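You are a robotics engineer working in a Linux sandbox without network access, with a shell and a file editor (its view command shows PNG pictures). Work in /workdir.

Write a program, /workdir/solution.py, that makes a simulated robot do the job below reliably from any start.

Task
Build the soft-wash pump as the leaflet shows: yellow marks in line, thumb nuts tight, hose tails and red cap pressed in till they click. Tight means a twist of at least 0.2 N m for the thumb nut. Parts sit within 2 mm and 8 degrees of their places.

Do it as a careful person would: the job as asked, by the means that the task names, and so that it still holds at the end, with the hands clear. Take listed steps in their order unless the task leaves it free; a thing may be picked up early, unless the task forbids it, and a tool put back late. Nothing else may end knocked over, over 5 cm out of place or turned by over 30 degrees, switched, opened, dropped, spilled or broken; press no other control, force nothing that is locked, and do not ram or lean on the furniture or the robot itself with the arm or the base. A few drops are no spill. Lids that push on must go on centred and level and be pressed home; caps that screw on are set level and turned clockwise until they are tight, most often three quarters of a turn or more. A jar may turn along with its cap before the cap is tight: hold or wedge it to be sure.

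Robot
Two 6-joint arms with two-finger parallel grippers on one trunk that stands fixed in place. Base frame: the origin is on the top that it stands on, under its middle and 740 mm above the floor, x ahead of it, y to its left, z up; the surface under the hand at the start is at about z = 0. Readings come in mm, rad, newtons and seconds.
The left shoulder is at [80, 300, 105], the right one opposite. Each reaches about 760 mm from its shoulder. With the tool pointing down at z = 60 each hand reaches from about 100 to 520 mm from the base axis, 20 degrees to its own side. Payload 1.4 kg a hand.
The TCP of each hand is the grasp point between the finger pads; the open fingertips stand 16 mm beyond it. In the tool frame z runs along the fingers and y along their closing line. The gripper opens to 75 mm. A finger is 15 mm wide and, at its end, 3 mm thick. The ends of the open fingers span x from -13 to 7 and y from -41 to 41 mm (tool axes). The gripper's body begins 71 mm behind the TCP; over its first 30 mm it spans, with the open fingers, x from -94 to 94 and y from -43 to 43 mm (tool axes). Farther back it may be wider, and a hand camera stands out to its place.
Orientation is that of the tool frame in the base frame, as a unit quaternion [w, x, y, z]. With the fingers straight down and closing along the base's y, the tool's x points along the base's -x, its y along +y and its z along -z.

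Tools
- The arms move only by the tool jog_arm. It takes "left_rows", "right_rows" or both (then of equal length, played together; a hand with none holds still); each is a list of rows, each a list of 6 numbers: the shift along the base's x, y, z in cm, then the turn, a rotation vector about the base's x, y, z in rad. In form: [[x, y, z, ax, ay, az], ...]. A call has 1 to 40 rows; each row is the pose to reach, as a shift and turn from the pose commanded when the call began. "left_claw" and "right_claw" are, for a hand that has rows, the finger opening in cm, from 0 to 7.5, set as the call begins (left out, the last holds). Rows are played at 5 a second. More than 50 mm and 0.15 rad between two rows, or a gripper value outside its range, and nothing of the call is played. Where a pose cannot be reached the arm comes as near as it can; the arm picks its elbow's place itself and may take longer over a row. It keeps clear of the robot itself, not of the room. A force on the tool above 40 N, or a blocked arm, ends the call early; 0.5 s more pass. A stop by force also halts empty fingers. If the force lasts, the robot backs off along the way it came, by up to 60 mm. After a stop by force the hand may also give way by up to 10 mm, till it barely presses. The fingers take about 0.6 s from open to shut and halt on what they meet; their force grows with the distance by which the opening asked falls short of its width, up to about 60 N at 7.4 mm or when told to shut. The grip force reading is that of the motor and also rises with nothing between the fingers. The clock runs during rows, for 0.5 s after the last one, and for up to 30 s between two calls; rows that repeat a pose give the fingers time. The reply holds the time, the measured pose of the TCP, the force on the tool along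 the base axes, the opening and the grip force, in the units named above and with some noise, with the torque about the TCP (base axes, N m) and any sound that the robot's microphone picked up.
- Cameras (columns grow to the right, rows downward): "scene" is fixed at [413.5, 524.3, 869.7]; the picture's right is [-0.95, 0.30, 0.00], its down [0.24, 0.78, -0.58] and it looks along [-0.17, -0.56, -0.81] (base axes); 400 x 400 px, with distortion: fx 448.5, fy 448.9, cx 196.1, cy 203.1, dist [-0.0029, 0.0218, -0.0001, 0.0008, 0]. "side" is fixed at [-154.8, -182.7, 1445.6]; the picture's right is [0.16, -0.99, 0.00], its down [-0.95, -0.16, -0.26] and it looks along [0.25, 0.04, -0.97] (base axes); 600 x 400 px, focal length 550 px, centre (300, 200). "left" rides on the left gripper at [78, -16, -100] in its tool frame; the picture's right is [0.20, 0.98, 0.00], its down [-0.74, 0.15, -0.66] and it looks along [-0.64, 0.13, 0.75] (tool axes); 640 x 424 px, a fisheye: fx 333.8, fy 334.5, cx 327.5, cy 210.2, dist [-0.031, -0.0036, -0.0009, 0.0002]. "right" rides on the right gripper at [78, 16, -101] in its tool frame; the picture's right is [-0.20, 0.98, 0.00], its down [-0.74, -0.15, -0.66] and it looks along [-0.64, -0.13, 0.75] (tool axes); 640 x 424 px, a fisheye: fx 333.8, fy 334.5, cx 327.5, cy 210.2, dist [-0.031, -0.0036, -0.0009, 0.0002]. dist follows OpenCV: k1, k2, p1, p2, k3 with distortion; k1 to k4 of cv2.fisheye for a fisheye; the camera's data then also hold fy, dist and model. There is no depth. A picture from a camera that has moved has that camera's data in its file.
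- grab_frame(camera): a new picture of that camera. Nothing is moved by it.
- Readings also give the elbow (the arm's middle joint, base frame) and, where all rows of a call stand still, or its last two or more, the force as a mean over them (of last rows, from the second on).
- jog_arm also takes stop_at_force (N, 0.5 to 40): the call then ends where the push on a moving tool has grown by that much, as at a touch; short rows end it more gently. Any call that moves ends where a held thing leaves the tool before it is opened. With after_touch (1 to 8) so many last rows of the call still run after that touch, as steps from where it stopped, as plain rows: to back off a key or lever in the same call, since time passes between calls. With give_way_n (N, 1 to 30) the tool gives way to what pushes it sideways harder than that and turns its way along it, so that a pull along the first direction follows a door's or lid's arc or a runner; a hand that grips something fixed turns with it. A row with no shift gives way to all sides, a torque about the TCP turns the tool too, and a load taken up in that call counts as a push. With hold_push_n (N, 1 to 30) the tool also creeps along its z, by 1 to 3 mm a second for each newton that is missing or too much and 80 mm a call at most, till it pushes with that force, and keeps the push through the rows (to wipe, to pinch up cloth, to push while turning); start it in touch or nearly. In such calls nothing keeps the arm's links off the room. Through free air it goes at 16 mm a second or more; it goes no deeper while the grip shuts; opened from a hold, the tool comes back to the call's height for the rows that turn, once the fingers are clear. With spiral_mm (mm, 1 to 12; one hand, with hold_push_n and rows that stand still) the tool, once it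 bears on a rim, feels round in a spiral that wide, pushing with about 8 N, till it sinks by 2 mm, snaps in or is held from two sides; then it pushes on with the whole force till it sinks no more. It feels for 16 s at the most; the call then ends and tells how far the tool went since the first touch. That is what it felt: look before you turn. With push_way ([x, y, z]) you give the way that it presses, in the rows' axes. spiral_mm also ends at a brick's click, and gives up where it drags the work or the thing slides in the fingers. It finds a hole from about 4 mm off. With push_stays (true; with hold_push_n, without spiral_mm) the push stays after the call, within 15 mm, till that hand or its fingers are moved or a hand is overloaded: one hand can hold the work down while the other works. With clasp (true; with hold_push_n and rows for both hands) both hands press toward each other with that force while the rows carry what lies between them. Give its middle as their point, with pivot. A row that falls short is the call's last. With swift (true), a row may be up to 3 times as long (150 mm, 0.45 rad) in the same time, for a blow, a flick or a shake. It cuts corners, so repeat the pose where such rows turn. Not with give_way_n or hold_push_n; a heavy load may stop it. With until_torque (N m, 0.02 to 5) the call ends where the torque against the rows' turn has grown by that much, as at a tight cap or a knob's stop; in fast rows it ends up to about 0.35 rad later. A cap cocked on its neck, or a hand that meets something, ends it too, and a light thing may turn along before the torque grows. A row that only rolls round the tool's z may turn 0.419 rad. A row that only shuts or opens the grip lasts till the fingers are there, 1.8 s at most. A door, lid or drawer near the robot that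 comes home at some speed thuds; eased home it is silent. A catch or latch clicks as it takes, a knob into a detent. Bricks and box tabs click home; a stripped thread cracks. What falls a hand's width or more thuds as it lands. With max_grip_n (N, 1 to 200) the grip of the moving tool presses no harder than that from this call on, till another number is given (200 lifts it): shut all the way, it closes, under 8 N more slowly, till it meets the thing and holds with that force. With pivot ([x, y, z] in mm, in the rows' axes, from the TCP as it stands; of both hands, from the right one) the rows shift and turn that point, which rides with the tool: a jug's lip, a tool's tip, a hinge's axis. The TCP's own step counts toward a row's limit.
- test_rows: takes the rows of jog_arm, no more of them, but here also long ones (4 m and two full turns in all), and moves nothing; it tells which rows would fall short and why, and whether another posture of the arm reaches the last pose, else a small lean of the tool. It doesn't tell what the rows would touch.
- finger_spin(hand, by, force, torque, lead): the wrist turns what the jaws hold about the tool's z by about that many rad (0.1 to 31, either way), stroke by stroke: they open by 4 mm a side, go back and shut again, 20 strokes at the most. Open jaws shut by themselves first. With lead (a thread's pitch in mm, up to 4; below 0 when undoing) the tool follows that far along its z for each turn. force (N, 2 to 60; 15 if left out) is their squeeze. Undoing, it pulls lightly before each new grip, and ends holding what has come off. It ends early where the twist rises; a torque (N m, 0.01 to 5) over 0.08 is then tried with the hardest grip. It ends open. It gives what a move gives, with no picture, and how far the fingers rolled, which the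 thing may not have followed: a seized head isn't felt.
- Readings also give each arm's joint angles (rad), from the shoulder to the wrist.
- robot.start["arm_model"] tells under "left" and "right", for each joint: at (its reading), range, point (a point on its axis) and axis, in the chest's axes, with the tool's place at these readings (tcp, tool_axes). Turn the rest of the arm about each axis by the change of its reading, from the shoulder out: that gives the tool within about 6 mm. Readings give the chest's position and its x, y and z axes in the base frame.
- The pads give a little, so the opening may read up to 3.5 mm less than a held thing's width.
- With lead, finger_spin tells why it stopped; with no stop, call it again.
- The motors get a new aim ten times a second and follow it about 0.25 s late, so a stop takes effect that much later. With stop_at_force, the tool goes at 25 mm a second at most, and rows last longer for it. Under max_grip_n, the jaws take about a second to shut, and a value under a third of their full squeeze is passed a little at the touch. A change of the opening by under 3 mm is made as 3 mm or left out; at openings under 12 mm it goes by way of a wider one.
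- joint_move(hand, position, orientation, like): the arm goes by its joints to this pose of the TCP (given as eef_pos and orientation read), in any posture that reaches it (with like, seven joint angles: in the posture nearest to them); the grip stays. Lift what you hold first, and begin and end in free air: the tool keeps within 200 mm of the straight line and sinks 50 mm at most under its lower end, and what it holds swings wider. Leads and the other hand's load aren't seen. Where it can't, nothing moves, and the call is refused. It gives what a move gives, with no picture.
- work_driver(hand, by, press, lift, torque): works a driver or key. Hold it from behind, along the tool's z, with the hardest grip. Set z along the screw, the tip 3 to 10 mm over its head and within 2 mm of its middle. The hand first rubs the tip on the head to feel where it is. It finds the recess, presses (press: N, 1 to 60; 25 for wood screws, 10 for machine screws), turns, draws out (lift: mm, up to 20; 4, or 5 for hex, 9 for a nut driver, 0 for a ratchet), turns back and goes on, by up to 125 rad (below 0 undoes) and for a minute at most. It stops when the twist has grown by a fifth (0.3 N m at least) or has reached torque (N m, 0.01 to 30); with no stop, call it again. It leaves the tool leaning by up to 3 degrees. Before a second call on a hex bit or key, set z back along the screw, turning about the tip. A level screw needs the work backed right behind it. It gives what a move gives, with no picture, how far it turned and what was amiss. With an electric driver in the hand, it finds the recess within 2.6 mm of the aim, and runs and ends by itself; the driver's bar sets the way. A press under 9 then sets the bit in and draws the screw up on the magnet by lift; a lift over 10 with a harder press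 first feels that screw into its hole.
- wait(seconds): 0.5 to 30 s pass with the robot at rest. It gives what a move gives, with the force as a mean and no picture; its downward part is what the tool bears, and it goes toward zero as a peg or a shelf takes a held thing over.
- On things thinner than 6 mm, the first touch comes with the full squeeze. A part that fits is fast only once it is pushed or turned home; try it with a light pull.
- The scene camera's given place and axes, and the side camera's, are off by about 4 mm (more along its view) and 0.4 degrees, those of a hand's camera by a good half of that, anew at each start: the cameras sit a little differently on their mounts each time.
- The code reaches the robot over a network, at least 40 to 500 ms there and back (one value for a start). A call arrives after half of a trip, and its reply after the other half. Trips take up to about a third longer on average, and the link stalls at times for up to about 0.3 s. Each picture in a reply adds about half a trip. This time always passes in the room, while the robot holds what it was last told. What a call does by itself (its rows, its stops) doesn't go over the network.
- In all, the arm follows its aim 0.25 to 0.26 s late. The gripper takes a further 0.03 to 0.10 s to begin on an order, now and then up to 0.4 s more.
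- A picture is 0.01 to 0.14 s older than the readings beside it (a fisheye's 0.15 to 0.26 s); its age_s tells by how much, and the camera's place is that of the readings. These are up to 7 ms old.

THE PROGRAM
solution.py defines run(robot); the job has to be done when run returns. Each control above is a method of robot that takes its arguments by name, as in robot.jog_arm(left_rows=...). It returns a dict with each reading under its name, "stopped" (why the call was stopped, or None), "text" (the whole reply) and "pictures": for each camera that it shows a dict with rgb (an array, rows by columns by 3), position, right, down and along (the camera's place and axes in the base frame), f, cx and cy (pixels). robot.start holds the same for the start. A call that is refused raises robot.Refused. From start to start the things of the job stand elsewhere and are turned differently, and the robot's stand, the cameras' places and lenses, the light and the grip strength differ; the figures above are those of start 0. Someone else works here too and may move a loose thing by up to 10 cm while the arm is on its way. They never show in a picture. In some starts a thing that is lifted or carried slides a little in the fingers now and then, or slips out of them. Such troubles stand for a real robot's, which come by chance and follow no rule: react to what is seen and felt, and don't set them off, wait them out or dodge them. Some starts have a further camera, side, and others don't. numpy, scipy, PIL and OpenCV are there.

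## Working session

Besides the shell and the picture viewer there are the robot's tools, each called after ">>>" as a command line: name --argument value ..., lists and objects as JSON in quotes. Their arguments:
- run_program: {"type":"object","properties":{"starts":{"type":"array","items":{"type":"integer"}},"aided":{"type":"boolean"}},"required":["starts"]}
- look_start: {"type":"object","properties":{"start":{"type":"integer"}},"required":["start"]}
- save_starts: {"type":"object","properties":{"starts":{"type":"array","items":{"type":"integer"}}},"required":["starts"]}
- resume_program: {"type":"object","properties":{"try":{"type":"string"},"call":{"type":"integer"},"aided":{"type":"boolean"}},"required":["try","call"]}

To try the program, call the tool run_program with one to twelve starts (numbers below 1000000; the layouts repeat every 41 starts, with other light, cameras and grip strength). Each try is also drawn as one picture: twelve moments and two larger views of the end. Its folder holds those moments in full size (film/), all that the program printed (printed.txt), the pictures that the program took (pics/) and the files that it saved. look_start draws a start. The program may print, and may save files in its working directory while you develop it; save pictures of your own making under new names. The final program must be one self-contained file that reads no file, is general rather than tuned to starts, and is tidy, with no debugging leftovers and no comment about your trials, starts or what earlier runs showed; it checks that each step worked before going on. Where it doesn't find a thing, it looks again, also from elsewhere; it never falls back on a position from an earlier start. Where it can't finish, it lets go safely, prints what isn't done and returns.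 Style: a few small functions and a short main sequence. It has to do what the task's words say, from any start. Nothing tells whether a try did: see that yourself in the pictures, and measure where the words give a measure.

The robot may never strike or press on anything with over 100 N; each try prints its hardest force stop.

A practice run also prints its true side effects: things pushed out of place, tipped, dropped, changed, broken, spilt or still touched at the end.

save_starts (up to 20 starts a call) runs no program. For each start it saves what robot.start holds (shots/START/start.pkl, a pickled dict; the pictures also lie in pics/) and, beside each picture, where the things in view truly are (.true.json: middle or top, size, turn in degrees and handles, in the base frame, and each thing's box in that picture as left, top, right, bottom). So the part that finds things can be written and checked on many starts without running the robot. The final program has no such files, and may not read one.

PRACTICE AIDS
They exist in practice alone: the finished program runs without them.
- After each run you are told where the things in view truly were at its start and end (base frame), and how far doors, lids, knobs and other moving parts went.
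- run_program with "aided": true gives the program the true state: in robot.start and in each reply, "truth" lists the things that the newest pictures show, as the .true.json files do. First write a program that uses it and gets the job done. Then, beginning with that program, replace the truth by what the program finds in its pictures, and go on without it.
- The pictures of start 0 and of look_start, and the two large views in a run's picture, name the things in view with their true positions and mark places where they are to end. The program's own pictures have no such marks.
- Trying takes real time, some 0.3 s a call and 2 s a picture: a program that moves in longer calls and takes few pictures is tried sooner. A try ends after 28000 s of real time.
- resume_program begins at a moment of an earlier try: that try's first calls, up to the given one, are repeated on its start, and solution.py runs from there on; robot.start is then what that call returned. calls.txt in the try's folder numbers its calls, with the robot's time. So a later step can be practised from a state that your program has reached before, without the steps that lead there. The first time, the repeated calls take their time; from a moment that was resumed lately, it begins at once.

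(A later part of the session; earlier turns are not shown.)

```bash
cd /workdir && cat src/h_calibration.py src/i_colour.py src/j_identify.py
```

```text
# ---------------------------------------------------------------- finding the motor, and the arms' errors

class Sighting:
    """A thing's pose in a camera's axes, with weights for its errors."""

    def __init__(self, shot, fit):
        self.arm, self.angles = shot.arm, shot.angles
        self.seen = inv(shot.frame) @ fit.frame
        doubt = np.linalg.inv(fit.information + np.diag([1e-4] * 3 + [1.0] * 3)) + np.diag([0.36] * 3 + [2e-5] * 3)
        self.weights = np.linalg.cholesky(np.linalg.inv(doubt)).T


def calibrate(scene):
    """Fits both arms' errors, and where the landmarks stand on the level bench, to all sightings."""
    marks, size = scene.landmarks, len(Arm.SPREAD)
    frames = np.array([mark.frame for mark in marks])
    groups = []
    for arm in scene.arms:
        mine = [(k, s) for k, mark in enumerate(marks) for s in mark.sightings if s.arm is arm]
        groups.append([np.array(column) for column in zip(*[(k, s.angles, s.seen, s.weights) for k, s in mine])])

    def placed(values):
        moves, out = values[2 * size:].reshape(-1, 3), frames.copy()
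        out[:, :2, 3] += moves[:, :2]
        out[:, :3, :3] = spins(2, moves[:, 2]) @ frames[:, :3, :3]
        return out

    def misses(values):
        where, out = placed(values), [(values - usual) / spread]
        for arm, errors, group in zip(scene.arms, values[:2 * size].reshape(2, -1), groups):
            if group:
                index, angles, seen, weights = group
                found = arm.tool(angles, errors) @ arm.lens(errors) @ seen
                turn = rotvec(found[:, :3, :3] @ where[index, :3, :3].transpose(0, 2, 1))
                miss = (weights @ np.c_[found[:, :3, 3] - where[index, :3, 3], turn][..., None])[..., 0]
                out.append((miss / (1 + (miss ** 2).sum(1, keepdims=True) / 16) ** 0.25).ravel())
        return np.concatenate(out)

    spread = np.r_[Arm.SPREAD, Arm.SPREAD, np.tile([100, 100, 0.5], len(marks))]
    usual = np.r_[Arm.USUAL, Arm.USUAL, np.zeros(3 * len(marks))]
    start = np.r_[scene.arms[0].errors, scene.arms[1].errors, np.zeros(3 * len(marks))]
    best = least_squares(misses, start, x_scale=spread, max_nfev=8, ftol=1e-4).x
    for arm, errors in zip(scene.arms, best[:2 * size].reshape(2, -1)):
        arm.errors = errors
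    for mark, frame in zip(marks, placed(best)):
        mark.frame = frame


def spot_pump(scene, shot, frame, reach):
    """The pump's pose in one picture, if it is near the frame."""
    found, _ = search_edges(shot, scene.built, frame, reach, slack=5)
    fit = fit_edges([shot], scene.built, found, [10, 10, 10, 0.1, 0.1, 0.1], (8, 8, 6, 4, 3, 2, 2))
    return fit if fit.share > 0.62 and fit.count > 250 else None


def find_motor(scene):
    """Looks along the middle of the bench, with both arms kept on their inner sides."""
    for arm in scene.arms:
        arm.grip(0, rows=1)
        arm.sweep(TUCKED)
    for shoulder, arm in itertools.product((-0.1, 0.1, -0.3), scene.arms):
        for swing in (0.1, -0.25, -0.6):
            arm.sweep(np.array([swing * arm.side, shoulder, 1.4 - shoulder, 1.4, 0.6 * arm.side, -1.8 * arm.side]))
            shot = arm.shot()
            guesses = [standing((360, y, FLANGE)) for y in range(-300, 301, 60)]
            fits = [spot_pump(scene, shot, guess, 45) for guess in guesses if shot.shows(shot.project(guess[:3, 3]))[0]]
            fit = max(filter(None, fits), key=lambda fit: fit.share, default=None)
            if fit and fit.share > 0.72:
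                scene.motor = Thing("motor", standing((*fit.frame[:2, 3], FLANGE), heading(fit.frame[:3, 0])))
                scene.motor.sightings.append(Sighting(shot, fit))
                scene.landmarks.append(scene.motor)
                return calibrate(scene)
        arm.sweep(TUCKED)
    raise Trouble("the motor was not found")


def learn_errors(scene, arm, wanted=9):
    """Looks at the motor from postures that differ as much as they can."""
    take_turn(scene, arm)
    used = []
    for _ in range(2 * wanted):
        near = 330 if len(used) < 2 else 230
        postures = view_postures(scene, arm, scene.motor.middle, (near, near + 100), (0.5, 1.3))
        if len(used) == wanted or not len(postures):
            break
        apart = np.linalg.norm((postures[:, None] - np.array(used or [arm.aim])) * (1, 1, 1, 1, 1, 0.5), axis=2).min(1)
        shot = look_from(scene, arm, postures[apart.argmax() if used else apart.argmin()])
        fit = spot_pump(scene, shot, scene.motor.frame, 45 if len(used) < 3 else 15)
        if fit:
            used.append(shot.angles)
            scene.motor.sightings.append(Sighting(shot, fit))
            calibrate(scene)
    if len(used) < 4:
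        raise Trouble(f"the {arm.name} camera did not see the motor well")


# ---------------------------------------------------------------- hues

# Logarithms of red to green and of blue to green, less those of the mat.
TINTS = [("mat", 0, 0), ("mat", -0.05, -0.05), ("grey", 0.22, 0.2), ("grey", 0.24, 0.08), ("green", -0.36, -0.28),
         ("blue", -0.12, 0.5), ("brass", 0.3, -0.26), ("brass", 0.15, -0.38), ("orange", 0.8, -0.42), ("red", 0.72, 0.1)]
HUES = {name: k for k, name in enumerate(["mat", "tray", "red", "orange", "brass", "green", "blue", "grey"])}
UNKNOWN = -1


def read_hues(scene, shot):
    """Gives each pixel its hue. Pixels on the furniture or on the robot get none, but for parts in front of them."""
    rows, columns = shot.masked.shape
    pixels = np.stack(np.meshgrid(np.arange(1.5, columns, 4), np.arange(1.5, rows, 4)), -1)
    eye, flat = shot.frame[:3, 3], pixels.reshape(-1, 2)
    ground, rays = shot.on_level(flat, 0), shot.rays(flat)

    def spread(mask):
        return cv2.resize(mask.reshape(pixels.shape[:2]).astype(np.float32), (columns, rows)) > 0.3

    blind = hidden(eye, ground, scene.uprights() + scene.pump(), -4) | (MAT.distance(apply(inv(scene.ground()), ground)) > 0)
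    for arm in scene.arms:
        centres, radii = arm.balls(shot.angles if arm is shot.arm else shot.others, 75)
        keep = slice(-4, None) if arm is shot.arm else radii > 7
        away = centres[keep] - eye
        blind |= (rays @ away.T > np.sqrt(np.maximum((away ** 2).sum(1) - (radii[keep] + 5) ** 2, 0))).any(1)
    blind = spread(blind) | shot.masked
    blind[np.hypot(*(np.moveaxis(np.mgrid[:rows, :columns][::-1], 0, -1) - shot.centre).T).T > 0.97 * shot.focal[0]] = True
    stand = spread(hidden(eye, ground, [(STAND, scene.ground())], -4))
    trays = spread(hidden(eye, ground, scene.trays(), -4))
    logs = np.log(shot.rgb + 4)
    mat = ~(blind | stand | trays | spread(hidden(eye, ground, scene.bodies(), -4)))
    if mat.sum() > 8000:
        shot.arm.mat_colour = np.median(logs[mat][::7], 0)
    logs -= shot.arm.mat_colour
    red, blue = logs[..., 0] - logs[..., 1], logs[..., 2] - logs[..., 1]
    nearest = np.argmin([(red - a) ** 2 + (blue - b) ** 2 for _, a, b in TINTS], 0)
    hues = np.array([HUES[name] for name, _, _ in TINTS])[nearest]
    shot.tints = hues.copy()
    light = logs.mean(2)
    size = int(13 * max(1, 260 / eye[2]))
    around = cv2.morphologyEx(cv2.morphologyEx(light, cv2.MORPH_CLOSE, np.ones((size,) * 2)), cv2.MORPH_OPEN, np.ones((3 * size,) * 2))
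    dull = light < np.maximum(around, np.median(light[trays & ~blind]) if (trays & ~blind).any() else -FAR) + 0.25
    hues[(trays & dull & (hues == HUES["grey"])) | (stand & np.isin(hues, (HUES["grey"], HUES["blue"])))] = HUES["tray"]
    hues[blind] = UNKNOWN
    shot.hues = hues


class TopView:
    """The share of each hue over a square of the bench, as the shots show it."""

    CELL = 3.0

    def __init__(self, shots, middle, reach, height=12.0, tints=False):
        steps = np.arange(-reach, reach + 1, self.CELL)
        self.places = np.stack(np.meshgrid(steps + middle[0], steps + middle[1], [height], indexing="ij"), -1)[:, :, 0]
        self.votes = np.zeros((len(HUES),) + self.places.shape[:2], np.float32)
        flat = self.places.reshape(-1, 3)
        for shot in shots:
            pixels = shot.project(flat).reshape(self.places.shape[:2] + (2,)).astype(np.float32)
            labels = (shot.tints if tints else shot.hues).astype(np.float32)
            labels[shot.masked] = UNKNOWN
            hues = cv2.remap(labels, pixels, None, cv2.INTER_NEAREST, borderValue=UNKNOWN)
            away = shot.frame[:3, 3] - self.places
            weight = np.clip((unit(away)[..., 2] - 0.42) * 4, 0, 1) * (np.linalg.norm(away, axis=2) < 640)
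            self.votes += (hues == np.arange(len(HUES))[:, None, None]) * weight
        self.seen = self.votes.sum(0) - 0.6 * self.votes[HUES["tray"]]

    def share(self, hue, outer, inner=-1.0):
        """The share of the hue on a ring about each cell."""
        steps = np.arange(-int(outer / self.CELL), int(outer / self.CELL) + 1) * self.CELL
        radius = np.hypot(*np.meshgrid(steps, steps))
        band = ((radius <= outer) & (radius > inner)).astype(np.float32)
        part, whole = (cv2.filter2D(cells, -1, band / band.sum()) for cells in (self.votes[HUES[hue]], self.seen))
        return part / np.maximum(whole, 0.5)

    def near(self, place, radius):
        return np.linalg.norm(self.places[..., :2] - place[:2], axis=2) < radius

    def peak(self, scores):
        best = np.unravel_index(scores.argmax(), scores.shape)
        return self.places[best], scores[best]


def find_leaflet(scene, shots):
    """Fits the leaflet's lower edge and corners to where the mat ends."""
    view = TopView(shots, apply(scene.ground(), (200, 0, 0)), 360, height=0.0, tints=True)
    mat = cv2.blur(np.minimum(view.votes[HUES["mat"]] / np.maximum(0.4 * view.seen, 0.3), 1), (3, 3))
    along, back = np.linspace(-200, 200, 21), np.linspace(6, 40, 5)
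    inner = np.array([(7, y, 0) for y in along] + [(x, y, 0) for x in back for y in (-203, 203)])
    outer = np.array([(-7, y, 0) for y in along] + [(x, y, 0) for x in back for y in (-217, 217)])

    def score(frames):
        cells = [(np.einsum("nij,kj->nki", frames[:, :2, :3], points) + frames[:, None, :2, 3] - view.places[0, 0, :2])
                 / view.CELL for points in (outer, inner)]
        return np.subtract(*(cv2.remap(mat, c[..., ::-1].astype(np.float32), None, cv2.INTER_LINEAR).mean(1) for c in cells))

    shifts = np.array([standing((x, y, 0)) for x in range(100, 230, 3) for y in range(-99, 100, 3)])
    frames = [shifts @ standing((0, 0, 0), yaw) for yaw in np.arange(-0.12, 0.121, 0.01)]
    scores = np.array([score(scene.ground() @ some) for some in frames])
    best = np.unravel_index(scores.argmax(), scores.shape)
    scene.leaflet = frames[best[0]][best[1]] if scores[best] > 0.4 else None
    return scores[best]


# ---------------------------------------------------------------- telling the parts and their poses

RESTING = [6, 6, 2.5, 0.02, 0.02, 0.3]
ALONE = np.eye(4)


def silhouette(shot, shape, frame):
    """The corner and the mask of the patch of a picture that the body covers."""
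    circle = np.array([polar(1, a) for a in np.linspace(0, 2 * np.pi, 16, endpoint=False)])
    rims = np.array([[(x, y, z) + r * circle for z in (low, high)] for x, y, low, high, r in shape.solids])
    pixels = shot.project(apply(frame, rims.reshape(-1, 3))).reshape(len(rims), -1, 2)
    corner = np.floor(pixels.min((0, 1))).astype(int) - 3
    mask = np.zeros(np.ceil(pixels.max((0, 1)) - corner + 4).astype(int)[::-1], np.uint8)
    for points in pixels:
        cv2.fillConvexPoly(mask, cv2.convexHull(((points - corner) * 8).round().astype(np.int32)), 1, shift=3)
    return corner, mask


def patch(image, corner, size, outside=0):
    return cv2.warpAffine(image, np.c_[np.eye(2), -corner], tuple(int(n) for n in size), flags=cv2.INTER_NEAREST,
                          borderValue=outside)


def evidence(shot, hue):
    """For each pixel, how much it speaks for a part of this hue."""
    worth = np.full(len(HUES) + 1, 0.2, np.float32)
    worth[[HUES[hue], HUES["mat"], HUES["tray"], UNKNOWN]] = 1, -1, -0.4, 0
    return worth[shot.hues]


def explain(shots, thing):
    """Takes the pixels that a known thing covers out of the shots' hues."""
    for shot in shots:
        corner, mask = silhouette(shot, thing.shape, thing.frame)
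        shot.hues[patch(cv2.dilate(mask, np.ones((7, 7))), -corner, shot.hues.shape[::-1]) > 0] = UNKNOWN


def slide_over(shots, proofs, shape, frame, reach):
    """The frame shifted over the bench to where the body covers most of its hue, and that area."""
    steps = np.arange(-reach, reach + 0.1, 1.5)
    shifts = np.stack(np.meshgrid(steps, steps, [0.0]), -1)[:, :, 0]
    middle, total = apply(frame, UP * shape.height / 2), 0
    for shot, proof in zip(shots, proofs):
        corner, mask = silhouette(shot, shape, frame)
        moves = (shot.project(middle + shifts.reshape(-1, 3)) - shot.project(middle)).reshape(shifts.shape[:2] + (2,))
        pad = int(np.abs(moves).max()) + 2
        areas = cv2.matchTemplate(patch(proof, corner - pad, np.array(mask.shape[::-1]) + 2 * pad), mask.astype(np.float32),
                                  cv2.TM_CCORR)
        pixel = np.linalg.norm(middle - shot.frame[:3, 3]) / shot.focal[0]
        total = total + cv2.remap(cv2.dilate(areas, np.ones((3, 3))) + areas, (moves + pad).astype(np.float32), None,
                                  cv2.INTER_LINEAR) * pixel ** 2 / 2
    return shifted(frame, shifts[np.unravel_index(total.argmax(), total.shape)]), total.max() / len(shots)


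def fill(shot, kind, frame):
    """The share of the body's known pixels that have its hue."""
    corner, mask = silhouette(shot, COLOURED[kind], frame)
    inside = patch(shot.hues.astype(np.float32), corner, mask.shape[::-1], UNKNOWN)[mask > 0]
    return (inside == HUES[KINDS[kind].hue]).sum() / max((inside != UNKNOWN).sum(), 0.3 * len(inside))


def fit_resting(shots, kind, frame, others=()):
    """Fits the body in each shot alone, as their poses differ a little; gives the fits and their mean frame."""
    bodies = [(SHAPES[kind], ALONE)]
    fits = []
    for shot in shots:
        start = search_edges(shot, bodies, frame, 5, others, 1)[0]
        fits.append(fit_edges([shot], bodies, start, RESTING, (4, 3, 2, 2), others, frame))
    weights = np.array([(fit.share ** 2 * fit.count + 1e-6) / np.linalg.norm(frame[:3, 3] - shot.frame[:3, 3]) ** 2
                        for shot, fit in zip(shots, fits)])
    step = np.average([between(frame, fit.frame) for fit in fits], 0, weights)
    return fits, twisted(frame, step * (1, 1, 0, 0, 0, 1))


def best_shots(shots, place, count=3):
    """The nearest shots that have the place in plain view."""
    def plain(shot):
        pixels = shot.project(place + np.r_[np.eye(3), -np.eye(3)] * 6)
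        return shot.shows(pixels).all() and (shot.hues[tuple(pixels.round().astype(int).T[::-1])] != UNKNOWN).sum() > 3

    good = filter(plain, shots)
    return sorted(good, key=lambda shot: np.linalg.norm(shot.frame[:3, 3] - place))[:count]


def rest_poses(scene, kind, place):
    """For each way in which the part can rest at the place, its poses. In the rack it may stand in a hole."""
    shape = SHAPES[kind]
    for level in sorted({scene.level(place + polar(12, angle)) for angle in range(6)}):
        for tilt in KINDS[kind].rests:
            yaws = np.arange(16) * np.pi / 8 if 0 < tilt < FLIPPED else [0]
            yield [shape.resting(tilt, yaw, np.r_[place[:2], level]) for yaw in yaws]
        if level == RACK_TOP and len(shape.solids) > 1:
            yield [shape.resting(0, 0, np.r_[place[:2], level - min(shape.solids[0, 3], 11)])]


def judged(shots, kind, frame, others):
    """The part fitted near the frame, with how well it explains the edges and hues of the shots."""
    fits, frame = fit_resting(shots, kind, frame, others)
    thing = Thing(kind, frame)
    thing.edges = np.mean([fit.share for fit in fits])
    thing.fill = np.mean([fill(shot, kind, fit.frame) for shot, fit in zip(shots, fits)])
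    thing.merit = thing.edges - max(0, abs(thing.fill - KINDS[kind].share) - 0.15)
    return thing


def small_part(scene, shots, hue, place, others, expected=None):
    """Of the small parts of this hue, in all their resting poses, the one that is likeliest at the place."""
    proofs, guesses = [evidence(shot, hue) for shot in shots], []
    for kind in (kind for kind in KINDS if KINDS[kind].hue == hue and kind not in PLATES):
        for rank, frames in enumerate(rest_poses(scene, kind, place)):
            slid = sorted((slide_over(shots, proofs, COLOURED[kind], frame, 15) for frame in frames), key=lambda pair: -pair[1])
            guesses += [(judged(shots, kind, frame, others), area, 0.08 * (rank == 0)) for frame, area in slid[:4]]
    if expected is not None:
        thing = judged(shots, expected.kind, expected.frame, others)
        usual = abs(lean(thing.frame) - KINDS[thing.kind].rests[0]) < 0.1
        guesses.append((thing, slide_over(shots, proofs, COLOURED[thing.kind], thing.frame, 3)[1], 0.08 * usual + 0.02))
    most = max(100, *(area for _, area, _ in guesses))
    note(None, 'guesses', *['%s %.0f e%.2f f%.2f a%.0f =%.2f;' % (g.kind, 57.3 * lean(g.frame), g.edges, g.fill, a, g.merit + b + 0.8 * a / most) for g, a, b in sorted(guesses, key=lambda g: -g[0].merit - g[2] - 0.8 * g[1] / most)[:3]])
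    return max(guesses, key=lambda guess: guess[0].merit + 0.8 * guess[1] / most + guess[2])[0]


def turn_plate(shots, kind, frame, others):
    """The plate near the frame, turned so that its holes and bosses lie on those of the shots."""
    yaws = np.arange(0, 2 * np.pi if kind == "cover" else THIRD, np.pi / 45)
    scores = np.zeros(len(yaws))
    for shot, fit in zip(shots, fit_resting(shots, kind, frame, others)[0]):
        for k, yaw in enumerate(yaws):
            _, pixels, normals = shot.outline([(SHAPES[kind], fit.frame @ standing((0, 0, 0), yaw))], others)
            if len(pixels):
                offsets, strengths = shot.nearest_edges(pixels, normals, 2)
                scores[k] += np.mean(strengths / (strengths + 4) * np.exp(-offsets ** 2 / 2))
    return judged(shots, kind, frame @ standing((0, 0, 0), yaws[scores.argmax()]), others)


def plate_place(shots, kind, middle, reach):
    """Where the top view looks most like this plate, and how much."""
    view, hue = TopView(shots, middle, reach, SHAPES[kind].solids[0, 3]), KINDS[kind].hue
    inside = view.share("mat", 15) if kind == "housing" else view.share(hue, 34)
    return view.peak(view.share(hue, 50, 37) * inside.clip(None, 0.7) / 0.7)


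def hue_peaks(shots, middle, reach):
    """The places in the top view where a small part's hue gathers, with that hue."""
    view = TopView(shots, middle, reach)
    for hue in ("red", "brass", "green", "blue", "grey"):
        scores = view.share(hue, 16 if hue == "red" else 7)
        for _ in range(16):
            place, score = view.peak(scores)
            if score < (0.22 if hue == "red" else 0.35):
                break
            scores[view.near(place, 14)] = 0
            if TopView(shots, place, 6).votes[HUES[hue]].mean() > 0.15 or hue == "red":
                yield hue, place


def read_unexplained(scene, shots, skip=None):
    """Gives the shots the hues of all that is not known."""
    for shot in shots:
        read_hues(scene, shot.placed())
    for thing in scene.loose:
        if thing is not skip:
            explain(shots, thing)


def take_stock(scene, shots, middle=(300, 0), reach=690):
    """Adds the parts that the shots show within reach of the middle and that are not known yet."""
    def accept(thing):
        plain = thing.edges > 0.42 and thing.fill > 0.6 * KINDS[thing.kind].share
        if plain and thing.middle[0] > 30 and not scene.crowds(thing):
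            note(None, 'FOUND', thing.kind, thing.middle, 57.3 * lean(thing.frame), thing.edges, thing.fill)
            scene.loose.append(thing)
            explain(shots, thing)

    read_unexplained(scene, shots)
    for kind in PLATES:
        if not any(shape is SHAPES[kind] for shape, _ in scene.bodies()):
            place, score = plate_place(shots, kind, middle, reach)
            near = best_shots(shots, place)
            if score > 0.6 and near:
                proofs = [evidence(shot, KINDS[kind].hue) for shot in near]
                frame = slide_over(near, proofs, SHAPES[kind], standing(place * (1, 1, 0)), 15)[0]
                accept(turn_plate(near, kind, frame, scene.bodies()))
    for hue, place in hue_peaks(shots, middle, reach):
        if best_shots(shots, place):
            accept(small_part(scene, best_shots(shots, place), hue, place, scene.bodies()))
```

```bash
cd /workdir && cat src/k_seats.py src/k_survey.py src/l_grasps.py src/m_handling.py
```

```text
# ---------------------------------------------------------------- the leaflet's steps

# A part's place in the motor's axes, how far above it the part meets the hole or pin that guides it,
# and from how far above it the part may slide home by itself.
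Seat = namedtuple("Seat", "kind frame lead slide", defaults=(1.0,))
STEPS = [
    Seat("bearing", standing((0, 0, 0)), 12.5, 5),
    Seat("housing", standing((0, 0, 0)), STUD_TOP, 5),
    Seat("diaphragm", standing((0, 0, 20)), STUD_TOP - 20),
    *[Seat("piston", standing(polar(25, (k + 0.5) * THIRD, 17.2)), 6.8) for k in (0, 2, 1)],
    Seat("plate", standing((0, 0, 24)), STUD_TOP - 24),
    *[Seat("inlet", standing(polar(25, (k + 0.5) * THIRD, 38)), 6) for k in (0, 2, 1)],
    Seat("outlet", standing((0, 0, 48)), 6),
    Seat("cover", standing((0, 0, 44)), STUD_TOP - 44),
    *[Seat("nut", standing(polar(STUD_CIRCLE, k * THIRD, 68)), STUD_TOP - 68, 0) for k in range(3)],
    Seat("cap", standing((0, 0, 80)), 8, 2),
    *[Seat("tail", standing(polar(37, side * THIRD / 2, 63)), 11.5, 3.5) for side in (-1, 1)],
]


def turns_of(kind):
    """The turns about its own axis that leave a part the same."""
    return AROUND[:1] if kind == "cover" else AROUND[::SIDES // 3] if kind in PLATES else AROUND


def release_frames(scene, seat):
    return scene.motor.frame @ shifted(seat.frame, UP * seat.slide) @ turns_of(seat.kind)


def rise_over(seat):
    """How far above where it is let go a part is clear of the pump."""
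    return max(seat.lead, STUD_TOP - seat.frame[2, 3]) - seat.slide + 9


# ---------------------------------------------------------------- finding the parts

def survey(scene, arm, spots, times=2, most=7):
    """Pictures from high up that together show each of the spots so many times."""
    take_turn(scene, arm, 0)
    draw, count = scene.dice.uniform, 400
    flip = scene.dice.choice((-1, 1), count)
    postures = np.c_[draw(-1, 1.7, count) * arm.side, draw(-0.3, 0.5, count), draw(1.1, 1.8, count),
                     draw(1.2, 1.42, count), flip * draw(0.3, 0.9, count), -flip * draw(1.2, 1.9, count)]
    postures = postures[scene.clearance(arm, postures, 0) > 30]
    lens, covers = arm.shot(), []
    for lens.frame in arm.tool(postures) @ arm.lens():
        away = lens.frame[:3, 3] - spots
        near = (np.linalg.norm(away, axis=1) < 540) & (unit(away)[:, 2] > 0.6)
        covers.append(near & lens.shows(lens.project(spots)) & scene.in_sight(lens.frame[:3, 3], spots, scene.pump()))
    covers, needed, chosen = np.array(covers), np.full(len(spots), float(times)), []
    while len(chosen) < most:
        gain = covers @ needed.clip(0) ** 2 * [all(np.abs(q - postures[k]).max() > 0.25 for k in chosen) for q in postures]
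        if gain.max() < 1:
            break
        chosen.append(gain.argmax())
        needed -= covers[chosen[-1]]
    shots = []
    for angles in sorted(postures[chosen], key=lambda q: (q[5] > 0, q[0] * q[5])):
        with contextlib.suppress(Trouble):
            shots.append(look_from(scene, arm, angles))
    return shots


def spots_of(scene, arm):
    """Points on the mat that this arm is the nearer one to, and reaches."""
    spots = np.array([(x, y, 12.0) for x in range(0, 680, 45) for y in range(-760, 761, 45)])
    keep = (spots[:, 1] * arm.side > -30) & (np.linalg.norm(spots - arm.chain.base, axis=1) < 640)
    keep &= MAT.distance(apply(inv(scene.ground()), spots)) < -60
    return spots[keep & (scene.gaps(spots + 6 * UP, 0.0, []) > 0)]


def missing(scene):
    """The kinds of which fewer parts are known than the pump needs."""
    known = [shape for shape, _ in scene.bodies()]
    return [kind for kind in KINDS if known.count(SHAPES[kind]) < sum(seat.kind == kind for seat in STEPS)]


def look_over_bench(scene):
    """Finds the leaflet and the parts in pictures of the whole bench."""
    shots = [shot for arm in scene.arms[::-1] for shot in survey(scene, arm, spots_of(scene, arm))]
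    note(None, 'SURVEY', [shot.n for shot in shots])
    if scene.leaflet is None:
        read_unexplained(scene, shots)
        find_leaflet(scene, shots)
    take_stock(scene, shots)


def look_around(scene, place):
    """Finds the parts near a place."""
    spots = np.array([(x, y, 12.0) for x in range(-120, 121, 30) for y in range(-120, 121, 30)]) + place * (1, 1, 0)
    arm = min(scene.arms, key=lambda arm: np.linalg.norm(place - arm.chain.base))
    shots = survey(scene, arm, spots, 2, 4)
    note(None, 'AROUND', place, [shot.n for shot in shots])
    take_stock(scene, shots, place, 150)


def seek(scene, kind):
    """A loose part of this kind. What is missing is looked for where it was last seen, then everywhere."""
    if scene.last_seen is not None:
        look_around(scene, scene.last_seen)
        scene.last_seen = None
        if missing(scene):
            look_over_bench(scene)
    for _ in range(3):
        things = [thing for thing in scene.loose if thing.kind == kind]
        if things:
            return min(things, key=lambda thing: len(thing.failed_grasps))
        look_over_bench(scene)
    raise Trouble(f"no {kind} was found")


# ---------------------------------------------------------------- choosing grasps

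# The band of a part that is gripped: its heights, its width, its distance from the axis, and the squeeze.
Hold = namedtuple("Hold", "low high width aside force", defaults=(0, 200))
HOLDS = {"housing": Hold(0, 20, 18, 43), "diaphragm": Hold(4, 16, 15.8), "plate": Hold(20, 30, 21.8),
         "cover": Hold(20, 36, 38), "bearing": Hold(0, 12, 32), "piston": Hold(6.8, 15.6, 17.8),
         "inlet": Hold(6, 16, 15.4), "outlet": Hold(6, 16, 15.4), "nut": Hold(20, 32, 25.6),
         "tail": Hold(10, 22, 16.5), "cap": Hold(0, 24, 31.6)}
SIDES = 36
AROUND = np.array([standing((0, 0, 0), yaw) for yaw in np.arange(SIDES) * 2 * np.pi / SIDES])
PICK_SLACK, RELEASE_SLACK, HOVER, NEVER = 14.0, 6.0, 40.0, 1e3


@functools.lru_cache(None)
def grasps_of(kind):
    """Tool poses in the part's axes, by style and by side, and how poor the hold of each style is."""
    hold, styles, costs = HOLDS[kind], [], []
    band = np.array([(x, 0, z) for x in (-2, 0, 2) for z in np.linspace(hold.low, hold.high, 21)])
    slips = np.array([(0, 0, 0), (2.5, 0, 0), (-2.5, 0, 0), (0, 0, 3.5)])
    pitches = np.arange(-0.8, 0.85, 0.1) if kind in PLATES else np.arange(-2.75, 2.8, 0.125)
    for pitch, share, depth, aside in itertools.product(pitches, (0.35, 0.5, 0.7), (13, 11, 8, 4), {hold.aside, -hold.aside}):
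        turn = rot((0, -pitch, 0)) @ TOOL_DOWN
        tool = pose(turn, (0, aside, hold.low + share * (hold.high - hold.low)) - turn @ (2.5 if depth > 9 else 0.5, 0, depth))
        x, _, z = np.moveaxis(apply(inv(tool), band) + slips[:, None], -1, 0)
        inside = (x < FINGER_EDGE) & (z < 16) & (z > -12) & (x > np.maximum(z - 19, -10))
        overlaps = (hold.high - hold.low) * inside.mean(1)
        if overlaps[0] > 4.5:
            styles.append(tool)
            costs.append(10 * np.exp(-overlaps / 4).mean() + 1.5 * abs(pitch) + 4 * max(0, pitch - 1.1))
    return AROUND @ np.array(styles)[:, None], np.array(costs)


def strain(scene, arm, tools, gaps, rise, bodies):
    """How near the arm comes to its limits and to things when it sinks to these poses, with the two finger gaps."""
    flat = tools.reshape(-1, 4, 4)
    cost = np.full(len(flat), NEVER)
    corners = np.r_[FINGER_BALLS[[0, 2, -1]] + (0, gaps[0] / 2, 0, 0), [(88, 18, -108, 21)]]
    corners = np.r_[corners, corners * (1, -1, 1, 1)]
    good = np.flatnonzero((flat[:, 2, :3] @ corners[:, :3].T + flat[:, 2, 3:] - corners[:, 3]).min(1) > 0)
    paths = arm.solve(np.array([pose(None, UP * height) @ flat[good] for height in (0, 3, rise / 2, rise)]))
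    room = np.minimum(arm.chain.room(paths), 1.35 - np.abs(paths[..., 4])).min(0)
    clear = np.where(room > 0.04, 99.0, -1)
    for path, gap in zip(paths, gaps * 2):
        if (clear > 0.5).any():
            clear[clear > 0.5] = np.minimum(clear[clear > 0.5], scene.clearance(arm, path[clear > 0.5], gap, bodies, parked=True))
    cost[good] = np.where(clear > 0.5, 8 * np.exp(-clear.clip(0) / 1.5) + 6 * np.exp(-room.clip(0) / 0.08)
                          + 0.4 * paths[0, :, 4] ** 2 + 0.1 * paths[0, :, 5] ** 2, NEVER)
    return cost.reshape(tools.shape[:-2])


def free_spots(scene, thing):
    """Places on the mat with room for the thing: one between the arms, one before each, then any."""
    spots = np.array([(x, y, 0.0) for x in range(90, 480, 15) for y in range(-540, 541, 15)])
    room = scene.gaps(spots + 5 * UP, 0.0, scene.bodies(thing), 200, floor=False) - thing.shape.radius
    aims = [(220, 0, 0), (280, 250, 0), (280, -250, 0)]
    while True:
        aim = aims.pop(0) if aims else np.r_[scene.dice.uniform((120, -400), (450, 400)), 0]
        yield spots[np.argmax(4 * room.clip(None, 45) - 500 * (room < 15) - np.linalg.norm(spots - aim, axis=1))]


class Stop:
    """A pose in which a part can be left, that in which it then rests, and the cost of each grasp for both."""

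    def __init__(self, release, rest, leave, take):
        self.release, self.rest, self.leave, self.take = release, rest, leave, take


def grasp_costs(scene, kind, frame, slacks, rise, bodies):
    tools, gaps = frame @ grasps_of(kind)[0], [HOLDS[kind].width + slack for slack in slacks]
    return np.array([strain(scene, arm, tools, gaps, rise, bodies) for arm in scene.arms])


def stops_at(scene, thing, spot):
    """The poses in which the thing could be put down at the spot, to be gripped anew."""
    shape, bodies = thing.shape, scene.bodies(thing)

    def costs(frame):
        return grasp_costs(scene, thing.kind, frame, [PICK_SLACK] * 2, HOVER, bodies)

    rest = standing(spot)
    if thing.kind in PLATES:
        cost = costs(rest)
        return [Stop(*[rest @ AROUND[k]] * 2, *[np.roll(cost, -k, 2)] * 2) for k in range(SIDES)]
    stops = [Stop(rest, rest, *[costs(rest)] * 2)] if thing.kind != "tail" else []
    if lean(thing.frame) > 0.5:
        tilt = max(tilt for tilt in KINDS[thing.kind].rests if tilt < 2)
        for yaw in scene.dice.uniform(0, 2 * np.pi) + np.arange(6) * np.pi / 3:
            rest = shape.resting(tilt, yaw, spot)
            take = costs(rest)
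            release = shape.resting(tilt + 0.33, yaw, spot) if lean(thing.frame) > 2.5 else rest
            stops.append(Stop(release, rest, take if release is rest else costs(release), take))
    return stops


def plan_move(scene, thing, seats, rise):
    """The arm and grasp to take the thing with, and the stop to leave it at if it can't go straight to its seat."""
    kind, grasps, hold_costs = thing.kind, grasps_of(thing.kind)[0], grasps_of(thing.kind)[1][:, None]

    def link(take, leave):
        return take + hold_costs + (leave if kind in PLATES else leave.min(2, keepdims=True))

    start = grasp_costs(scene, kind, thing.frame, [PICK_SLACK] * 2, HOVER, scene.bodies())
    goal = np.min([grasp_costs(scene, kind, seat, (RELEASE_SLACK, 0), rise, scene.bodies(thing)) for seat in seats], 0)
    best, stop, stops = link(start, goal), None, []
    for tries, spot in zip(range(7), free_spots(scene, thing)):
        if best.min() < 9 + 4 * tries or start.min() >= NEVER:
            break
        stops += stops_at(scene, thing, spot)
        to_go = np.array([link(each.take, goal).min() for each in stops])
        for near in [stops[k] for k in np.argsort(to_go)[:4]]:
            to_go = np.minimum(to_go, [link(each.take, near.leave).min() + 5 + to_go[stops.index(near)] for each in stops])
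        for each, rest in zip(stops, to_go):
            costs = link(start, each.leave) + 5 + rest
            if costs.min() < best.min():
                best, stop = costs, each
    for _ in range(60):
        shunned = sum(8 * np.exp(((grasps[..., :3, :3] * grasp[:3, :3]).sum((2, 3)) - 3) / 0.15) for grasp in thing.failed_grasps)
        arm, style, side = np.unravel_index((best + shunned).argmin(), best.shape)
        if best[arm, style, side] >= NEVER:
            break
        if scene.arms[arm].may_reach(thing.frame @ grasps[style, side]):
            return scene.arms[arm], grasps[style, side], stop, best[arm, style, side]
        thing.failed_grasps.append(grasps[style, side])
        best[arm, style, side] = NEVER
    raise Trouble(f"no grasp was found for the {kind}")


# ---------------------------------------------------------------- picking up and putting down

def lose(scene, thing, place):
    """Forgets where the thing is, so that it will be looked for."""
    scene.loose = [other for other in scene.loose if other is not thing]
    scene.last_seen = place
    return Trouble(f"the {thing.kind} is not where it was")


def inspect(scene, shot, thing):
    """Makes sure, in a picture from close by, that the thing is there and lies as was thought."""
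    shots, others = thing.close_ups + [shot], scene.bodies(thing)
    read_unexplained(scene, shots, thing)
    start = search_edges(shot, thing.body, thing.frame, 25, others)[0]
    near = fit_edges([shot], thing.body, start, RESTING, others=others, guess=thing.frame).frame
    near = shifted(thing.frame, near[:3, 3] - thing.frame[:3, 3])
    if thing.kind in PLATES:
        found = turn_plate(shots, thing.kind, near, others)
        turn = wrap(heading(found.frame[:3, 0]) - heading(thing.frame[:3, 0]), 2 * np.pi / len(turns_of(thing.kind)))
    else:
        found = small_part(scene, shots, KINDS[thing.kind].hue, thing.middle, others, Thing(thing.kind, near))
        turn = np.linalg.norm(found.frame[:3, 2] - thing.frame[:3, 2])
    note(shot, 'INSPECT', thing.kind, found.kind, found.middle - thing.middle, 57.3 * turn, found.edges, found.fill, draw=[(found.body, found.frame, others)])
    if found.edges < 0.35 or fill(shot, found.kind, found.frame) < 0.45 * KINDS[found.kind].share:
        raise lose(scene, thing, thing.middle)
    if found.kind != thing.kind or abs(turn) > 0.3 or np.linalg.norm(found.middle - thing.middle) > 18:
        found.close_ups = shots[-2:]
        scene.loose[scene.loose.index(thing)] = found
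        raise Trouble(f"the {thing.kind} lies otherwise than was thought")
    thing.frame = shifted(thing.frame, found.middle - thing.middle)


def locate(scene, shots, thing, reach):
    """Fits a resting thing anew in pictures from close by, the last of which is new."""
    views, others = [shot.close_up() for shot in shots], scene.bodies(thing)
    start = search_edges(views[-1], thing.body, thing.frame, reach, others)[0]
    fit = fit_edges(views, thing.body, start, RESTING, others=others, guess=thing.frame)
    note(shots[-1], 'locate', thing.kind, between(thing.frame, fit.frame) * DEG, fit, draw=[(thing.body, fit.frame, others)])
    if fit.share < 0.3:
        raise lose(scene, thing, thing.middle)
    thing.frame = fit.frame


def pick(scene, arm, thing, grasp):
    hold, shots = HOLDS[thing.kind], []
    take_turn(scene, arm, hold.width + PICK_SLACK)
    shots.append(look_from(scene, arm, arm.solve(shifted(thing.frame @ grasp, UP * HOVER))))
    inspect(scene, shots[0], thing)
    locate(scene, shots, thing, 8)
    arm.glide(shifted(thing.frame @ grasp, UP * 12))
    arm.settle(0.015, 8)
    shots.append(look(scene, arm))
    locate(scene, shots, thing, 8)
    arm.reach(thing.frame @ grasp)
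    shots.append(look(scene, arm))
    locate(scene, shots, thing, 4)
    held = inv(arm.tool()) @ thing.frame
    arm.grip(0, max_grip_n=hold.force)
    note(None, 'gap', arm.gap, hold.width, arm.reply[arm.name + '_gripper_force'])
    if not -4.5 < arm.gap - hold.width < 2.5:
        arm.grip(hold.width + PICK_SLACK)
        arm.glide(shifted(arm.tool(), UP * HOVER))
        thing.failed_grasps.append(grasp)
        thing.close_ups = []
        raise Trouble(f"the {thing.kind} was missed")
    held = aligned(held, unit(held[:3, 2] * (1, 0, 1)))
    held[1, 3] = inv(grasp)[1, 3]
    arm.held = Thing(thing.kind, held)
    scene.loose.remove(thing)
    arm.glide(shifted(arm.tool(arm.aim), UP * HOVER), 12, 0)
    refit_held(scene, look(scene, arm), 1.0)


def refit_held(scene, shot, sideways=0.2):
    """Measures where the part sits in the fingers, between which it can slide and tilt."""
    arm, held = shot.arm, shot.arm.held
    if arm.gap < HOLDS[held.kind].width - 5:
        arm.held = None
        raise lose(scene, held, arm.tool()[:3, 3])
    view, tool = shot.close_up(), arm.tool(shot.angles)
    others, guess = scene.pump() if held.kind not in PLATES else [], tool @ held.frame
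    axes, turn = np.kron(np.eye(2), tool[:3, :3]), 0.04 if held.kind in PLATES else 0.015
    prior = axes @ np.diag(np.array([0.5, sideways, 0.5, turn, turn, turn]) ** -2) @ axes.T
    stayed, slid = (fit_edges([view], held.body, start, prior, (4, 3, 2, 2), others, guess)
                    for start in (guess, search_edges(view, held.body, guess, 16, others)[0]))
    fit = slid if slid.share > stayed.share + 0.1 else stayed
    note(shot, 'held', between(held.frame, inv(tool) @ fit.frame) * DEG, stayed, slid, draw=[(held.body, fit.frame, others)])
    held.frame = inv(tool) @ fit.frame


def let_go(scene, arm, rise):
    arm.grip(HOLDS[arm.held.kind].width + RELEASE_SLACK + 1)
    arm.held = None
    arm.glide(shifted(arm.tool(arm.aim), UP * rise), 10)


def best_tool(scene, arm, frames, rise):
    """The tool pose that brings the held part to one of the frames most easily."""
    tools = frames @ inv(arm.held.frame)
    costs = strain(scene, arm, tools, [HOLDS[arm.held.kind].width + RELEASE_SLACK, arm.gap], rise, scene.bodies())
    note(None, 'best tool', costs.min())
    if costs.min() >= NEVER:
        raise Trouble(f"the {arm.held.kind} sits badly in the fingers")
    return tools[costs.argmin()]


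def put_down(scene, arm, stop):
    kind = arm.held.kind
    tool = best_tool(scene, arm, stop.release @ (AROUND[:1] if kind in PLATES else AROUND), HOVER)
    travel(scene, arm, arm.solve(shifted(tool, UP * HOVER)))
    arm.glide(shifted(tool, UP * 8))
    arm.settle(0.015, 8)
    arm.glide(shifted(tool, -UP), 3)
    let_go(scene, arm, HOVER)
    scene.loose.append(Thing(kind, stop.rest))


def set_aside(scene, arm):
    """Lays the held part on a free spot, in any pose in which it rests."""
    thing = arm.held
    for spot in itertools.islice(free_spots(scene, thing), 8):
        for tilt in KINDS[thing.kind].rests:
            for yaw in np.arange(12 if thing.kind in PLATES or 0 < tilt < FLIPPED else 1) * np.pi / 6:
                with contextlib.suppress(Trouble):
                    return put_down(scene, arm, Stop(*[thing.shape.resting(tilt, yaw, spot)] * 2, None, None))
    raise Trouble(f"no place was found to put the {thing.kind} down")
```

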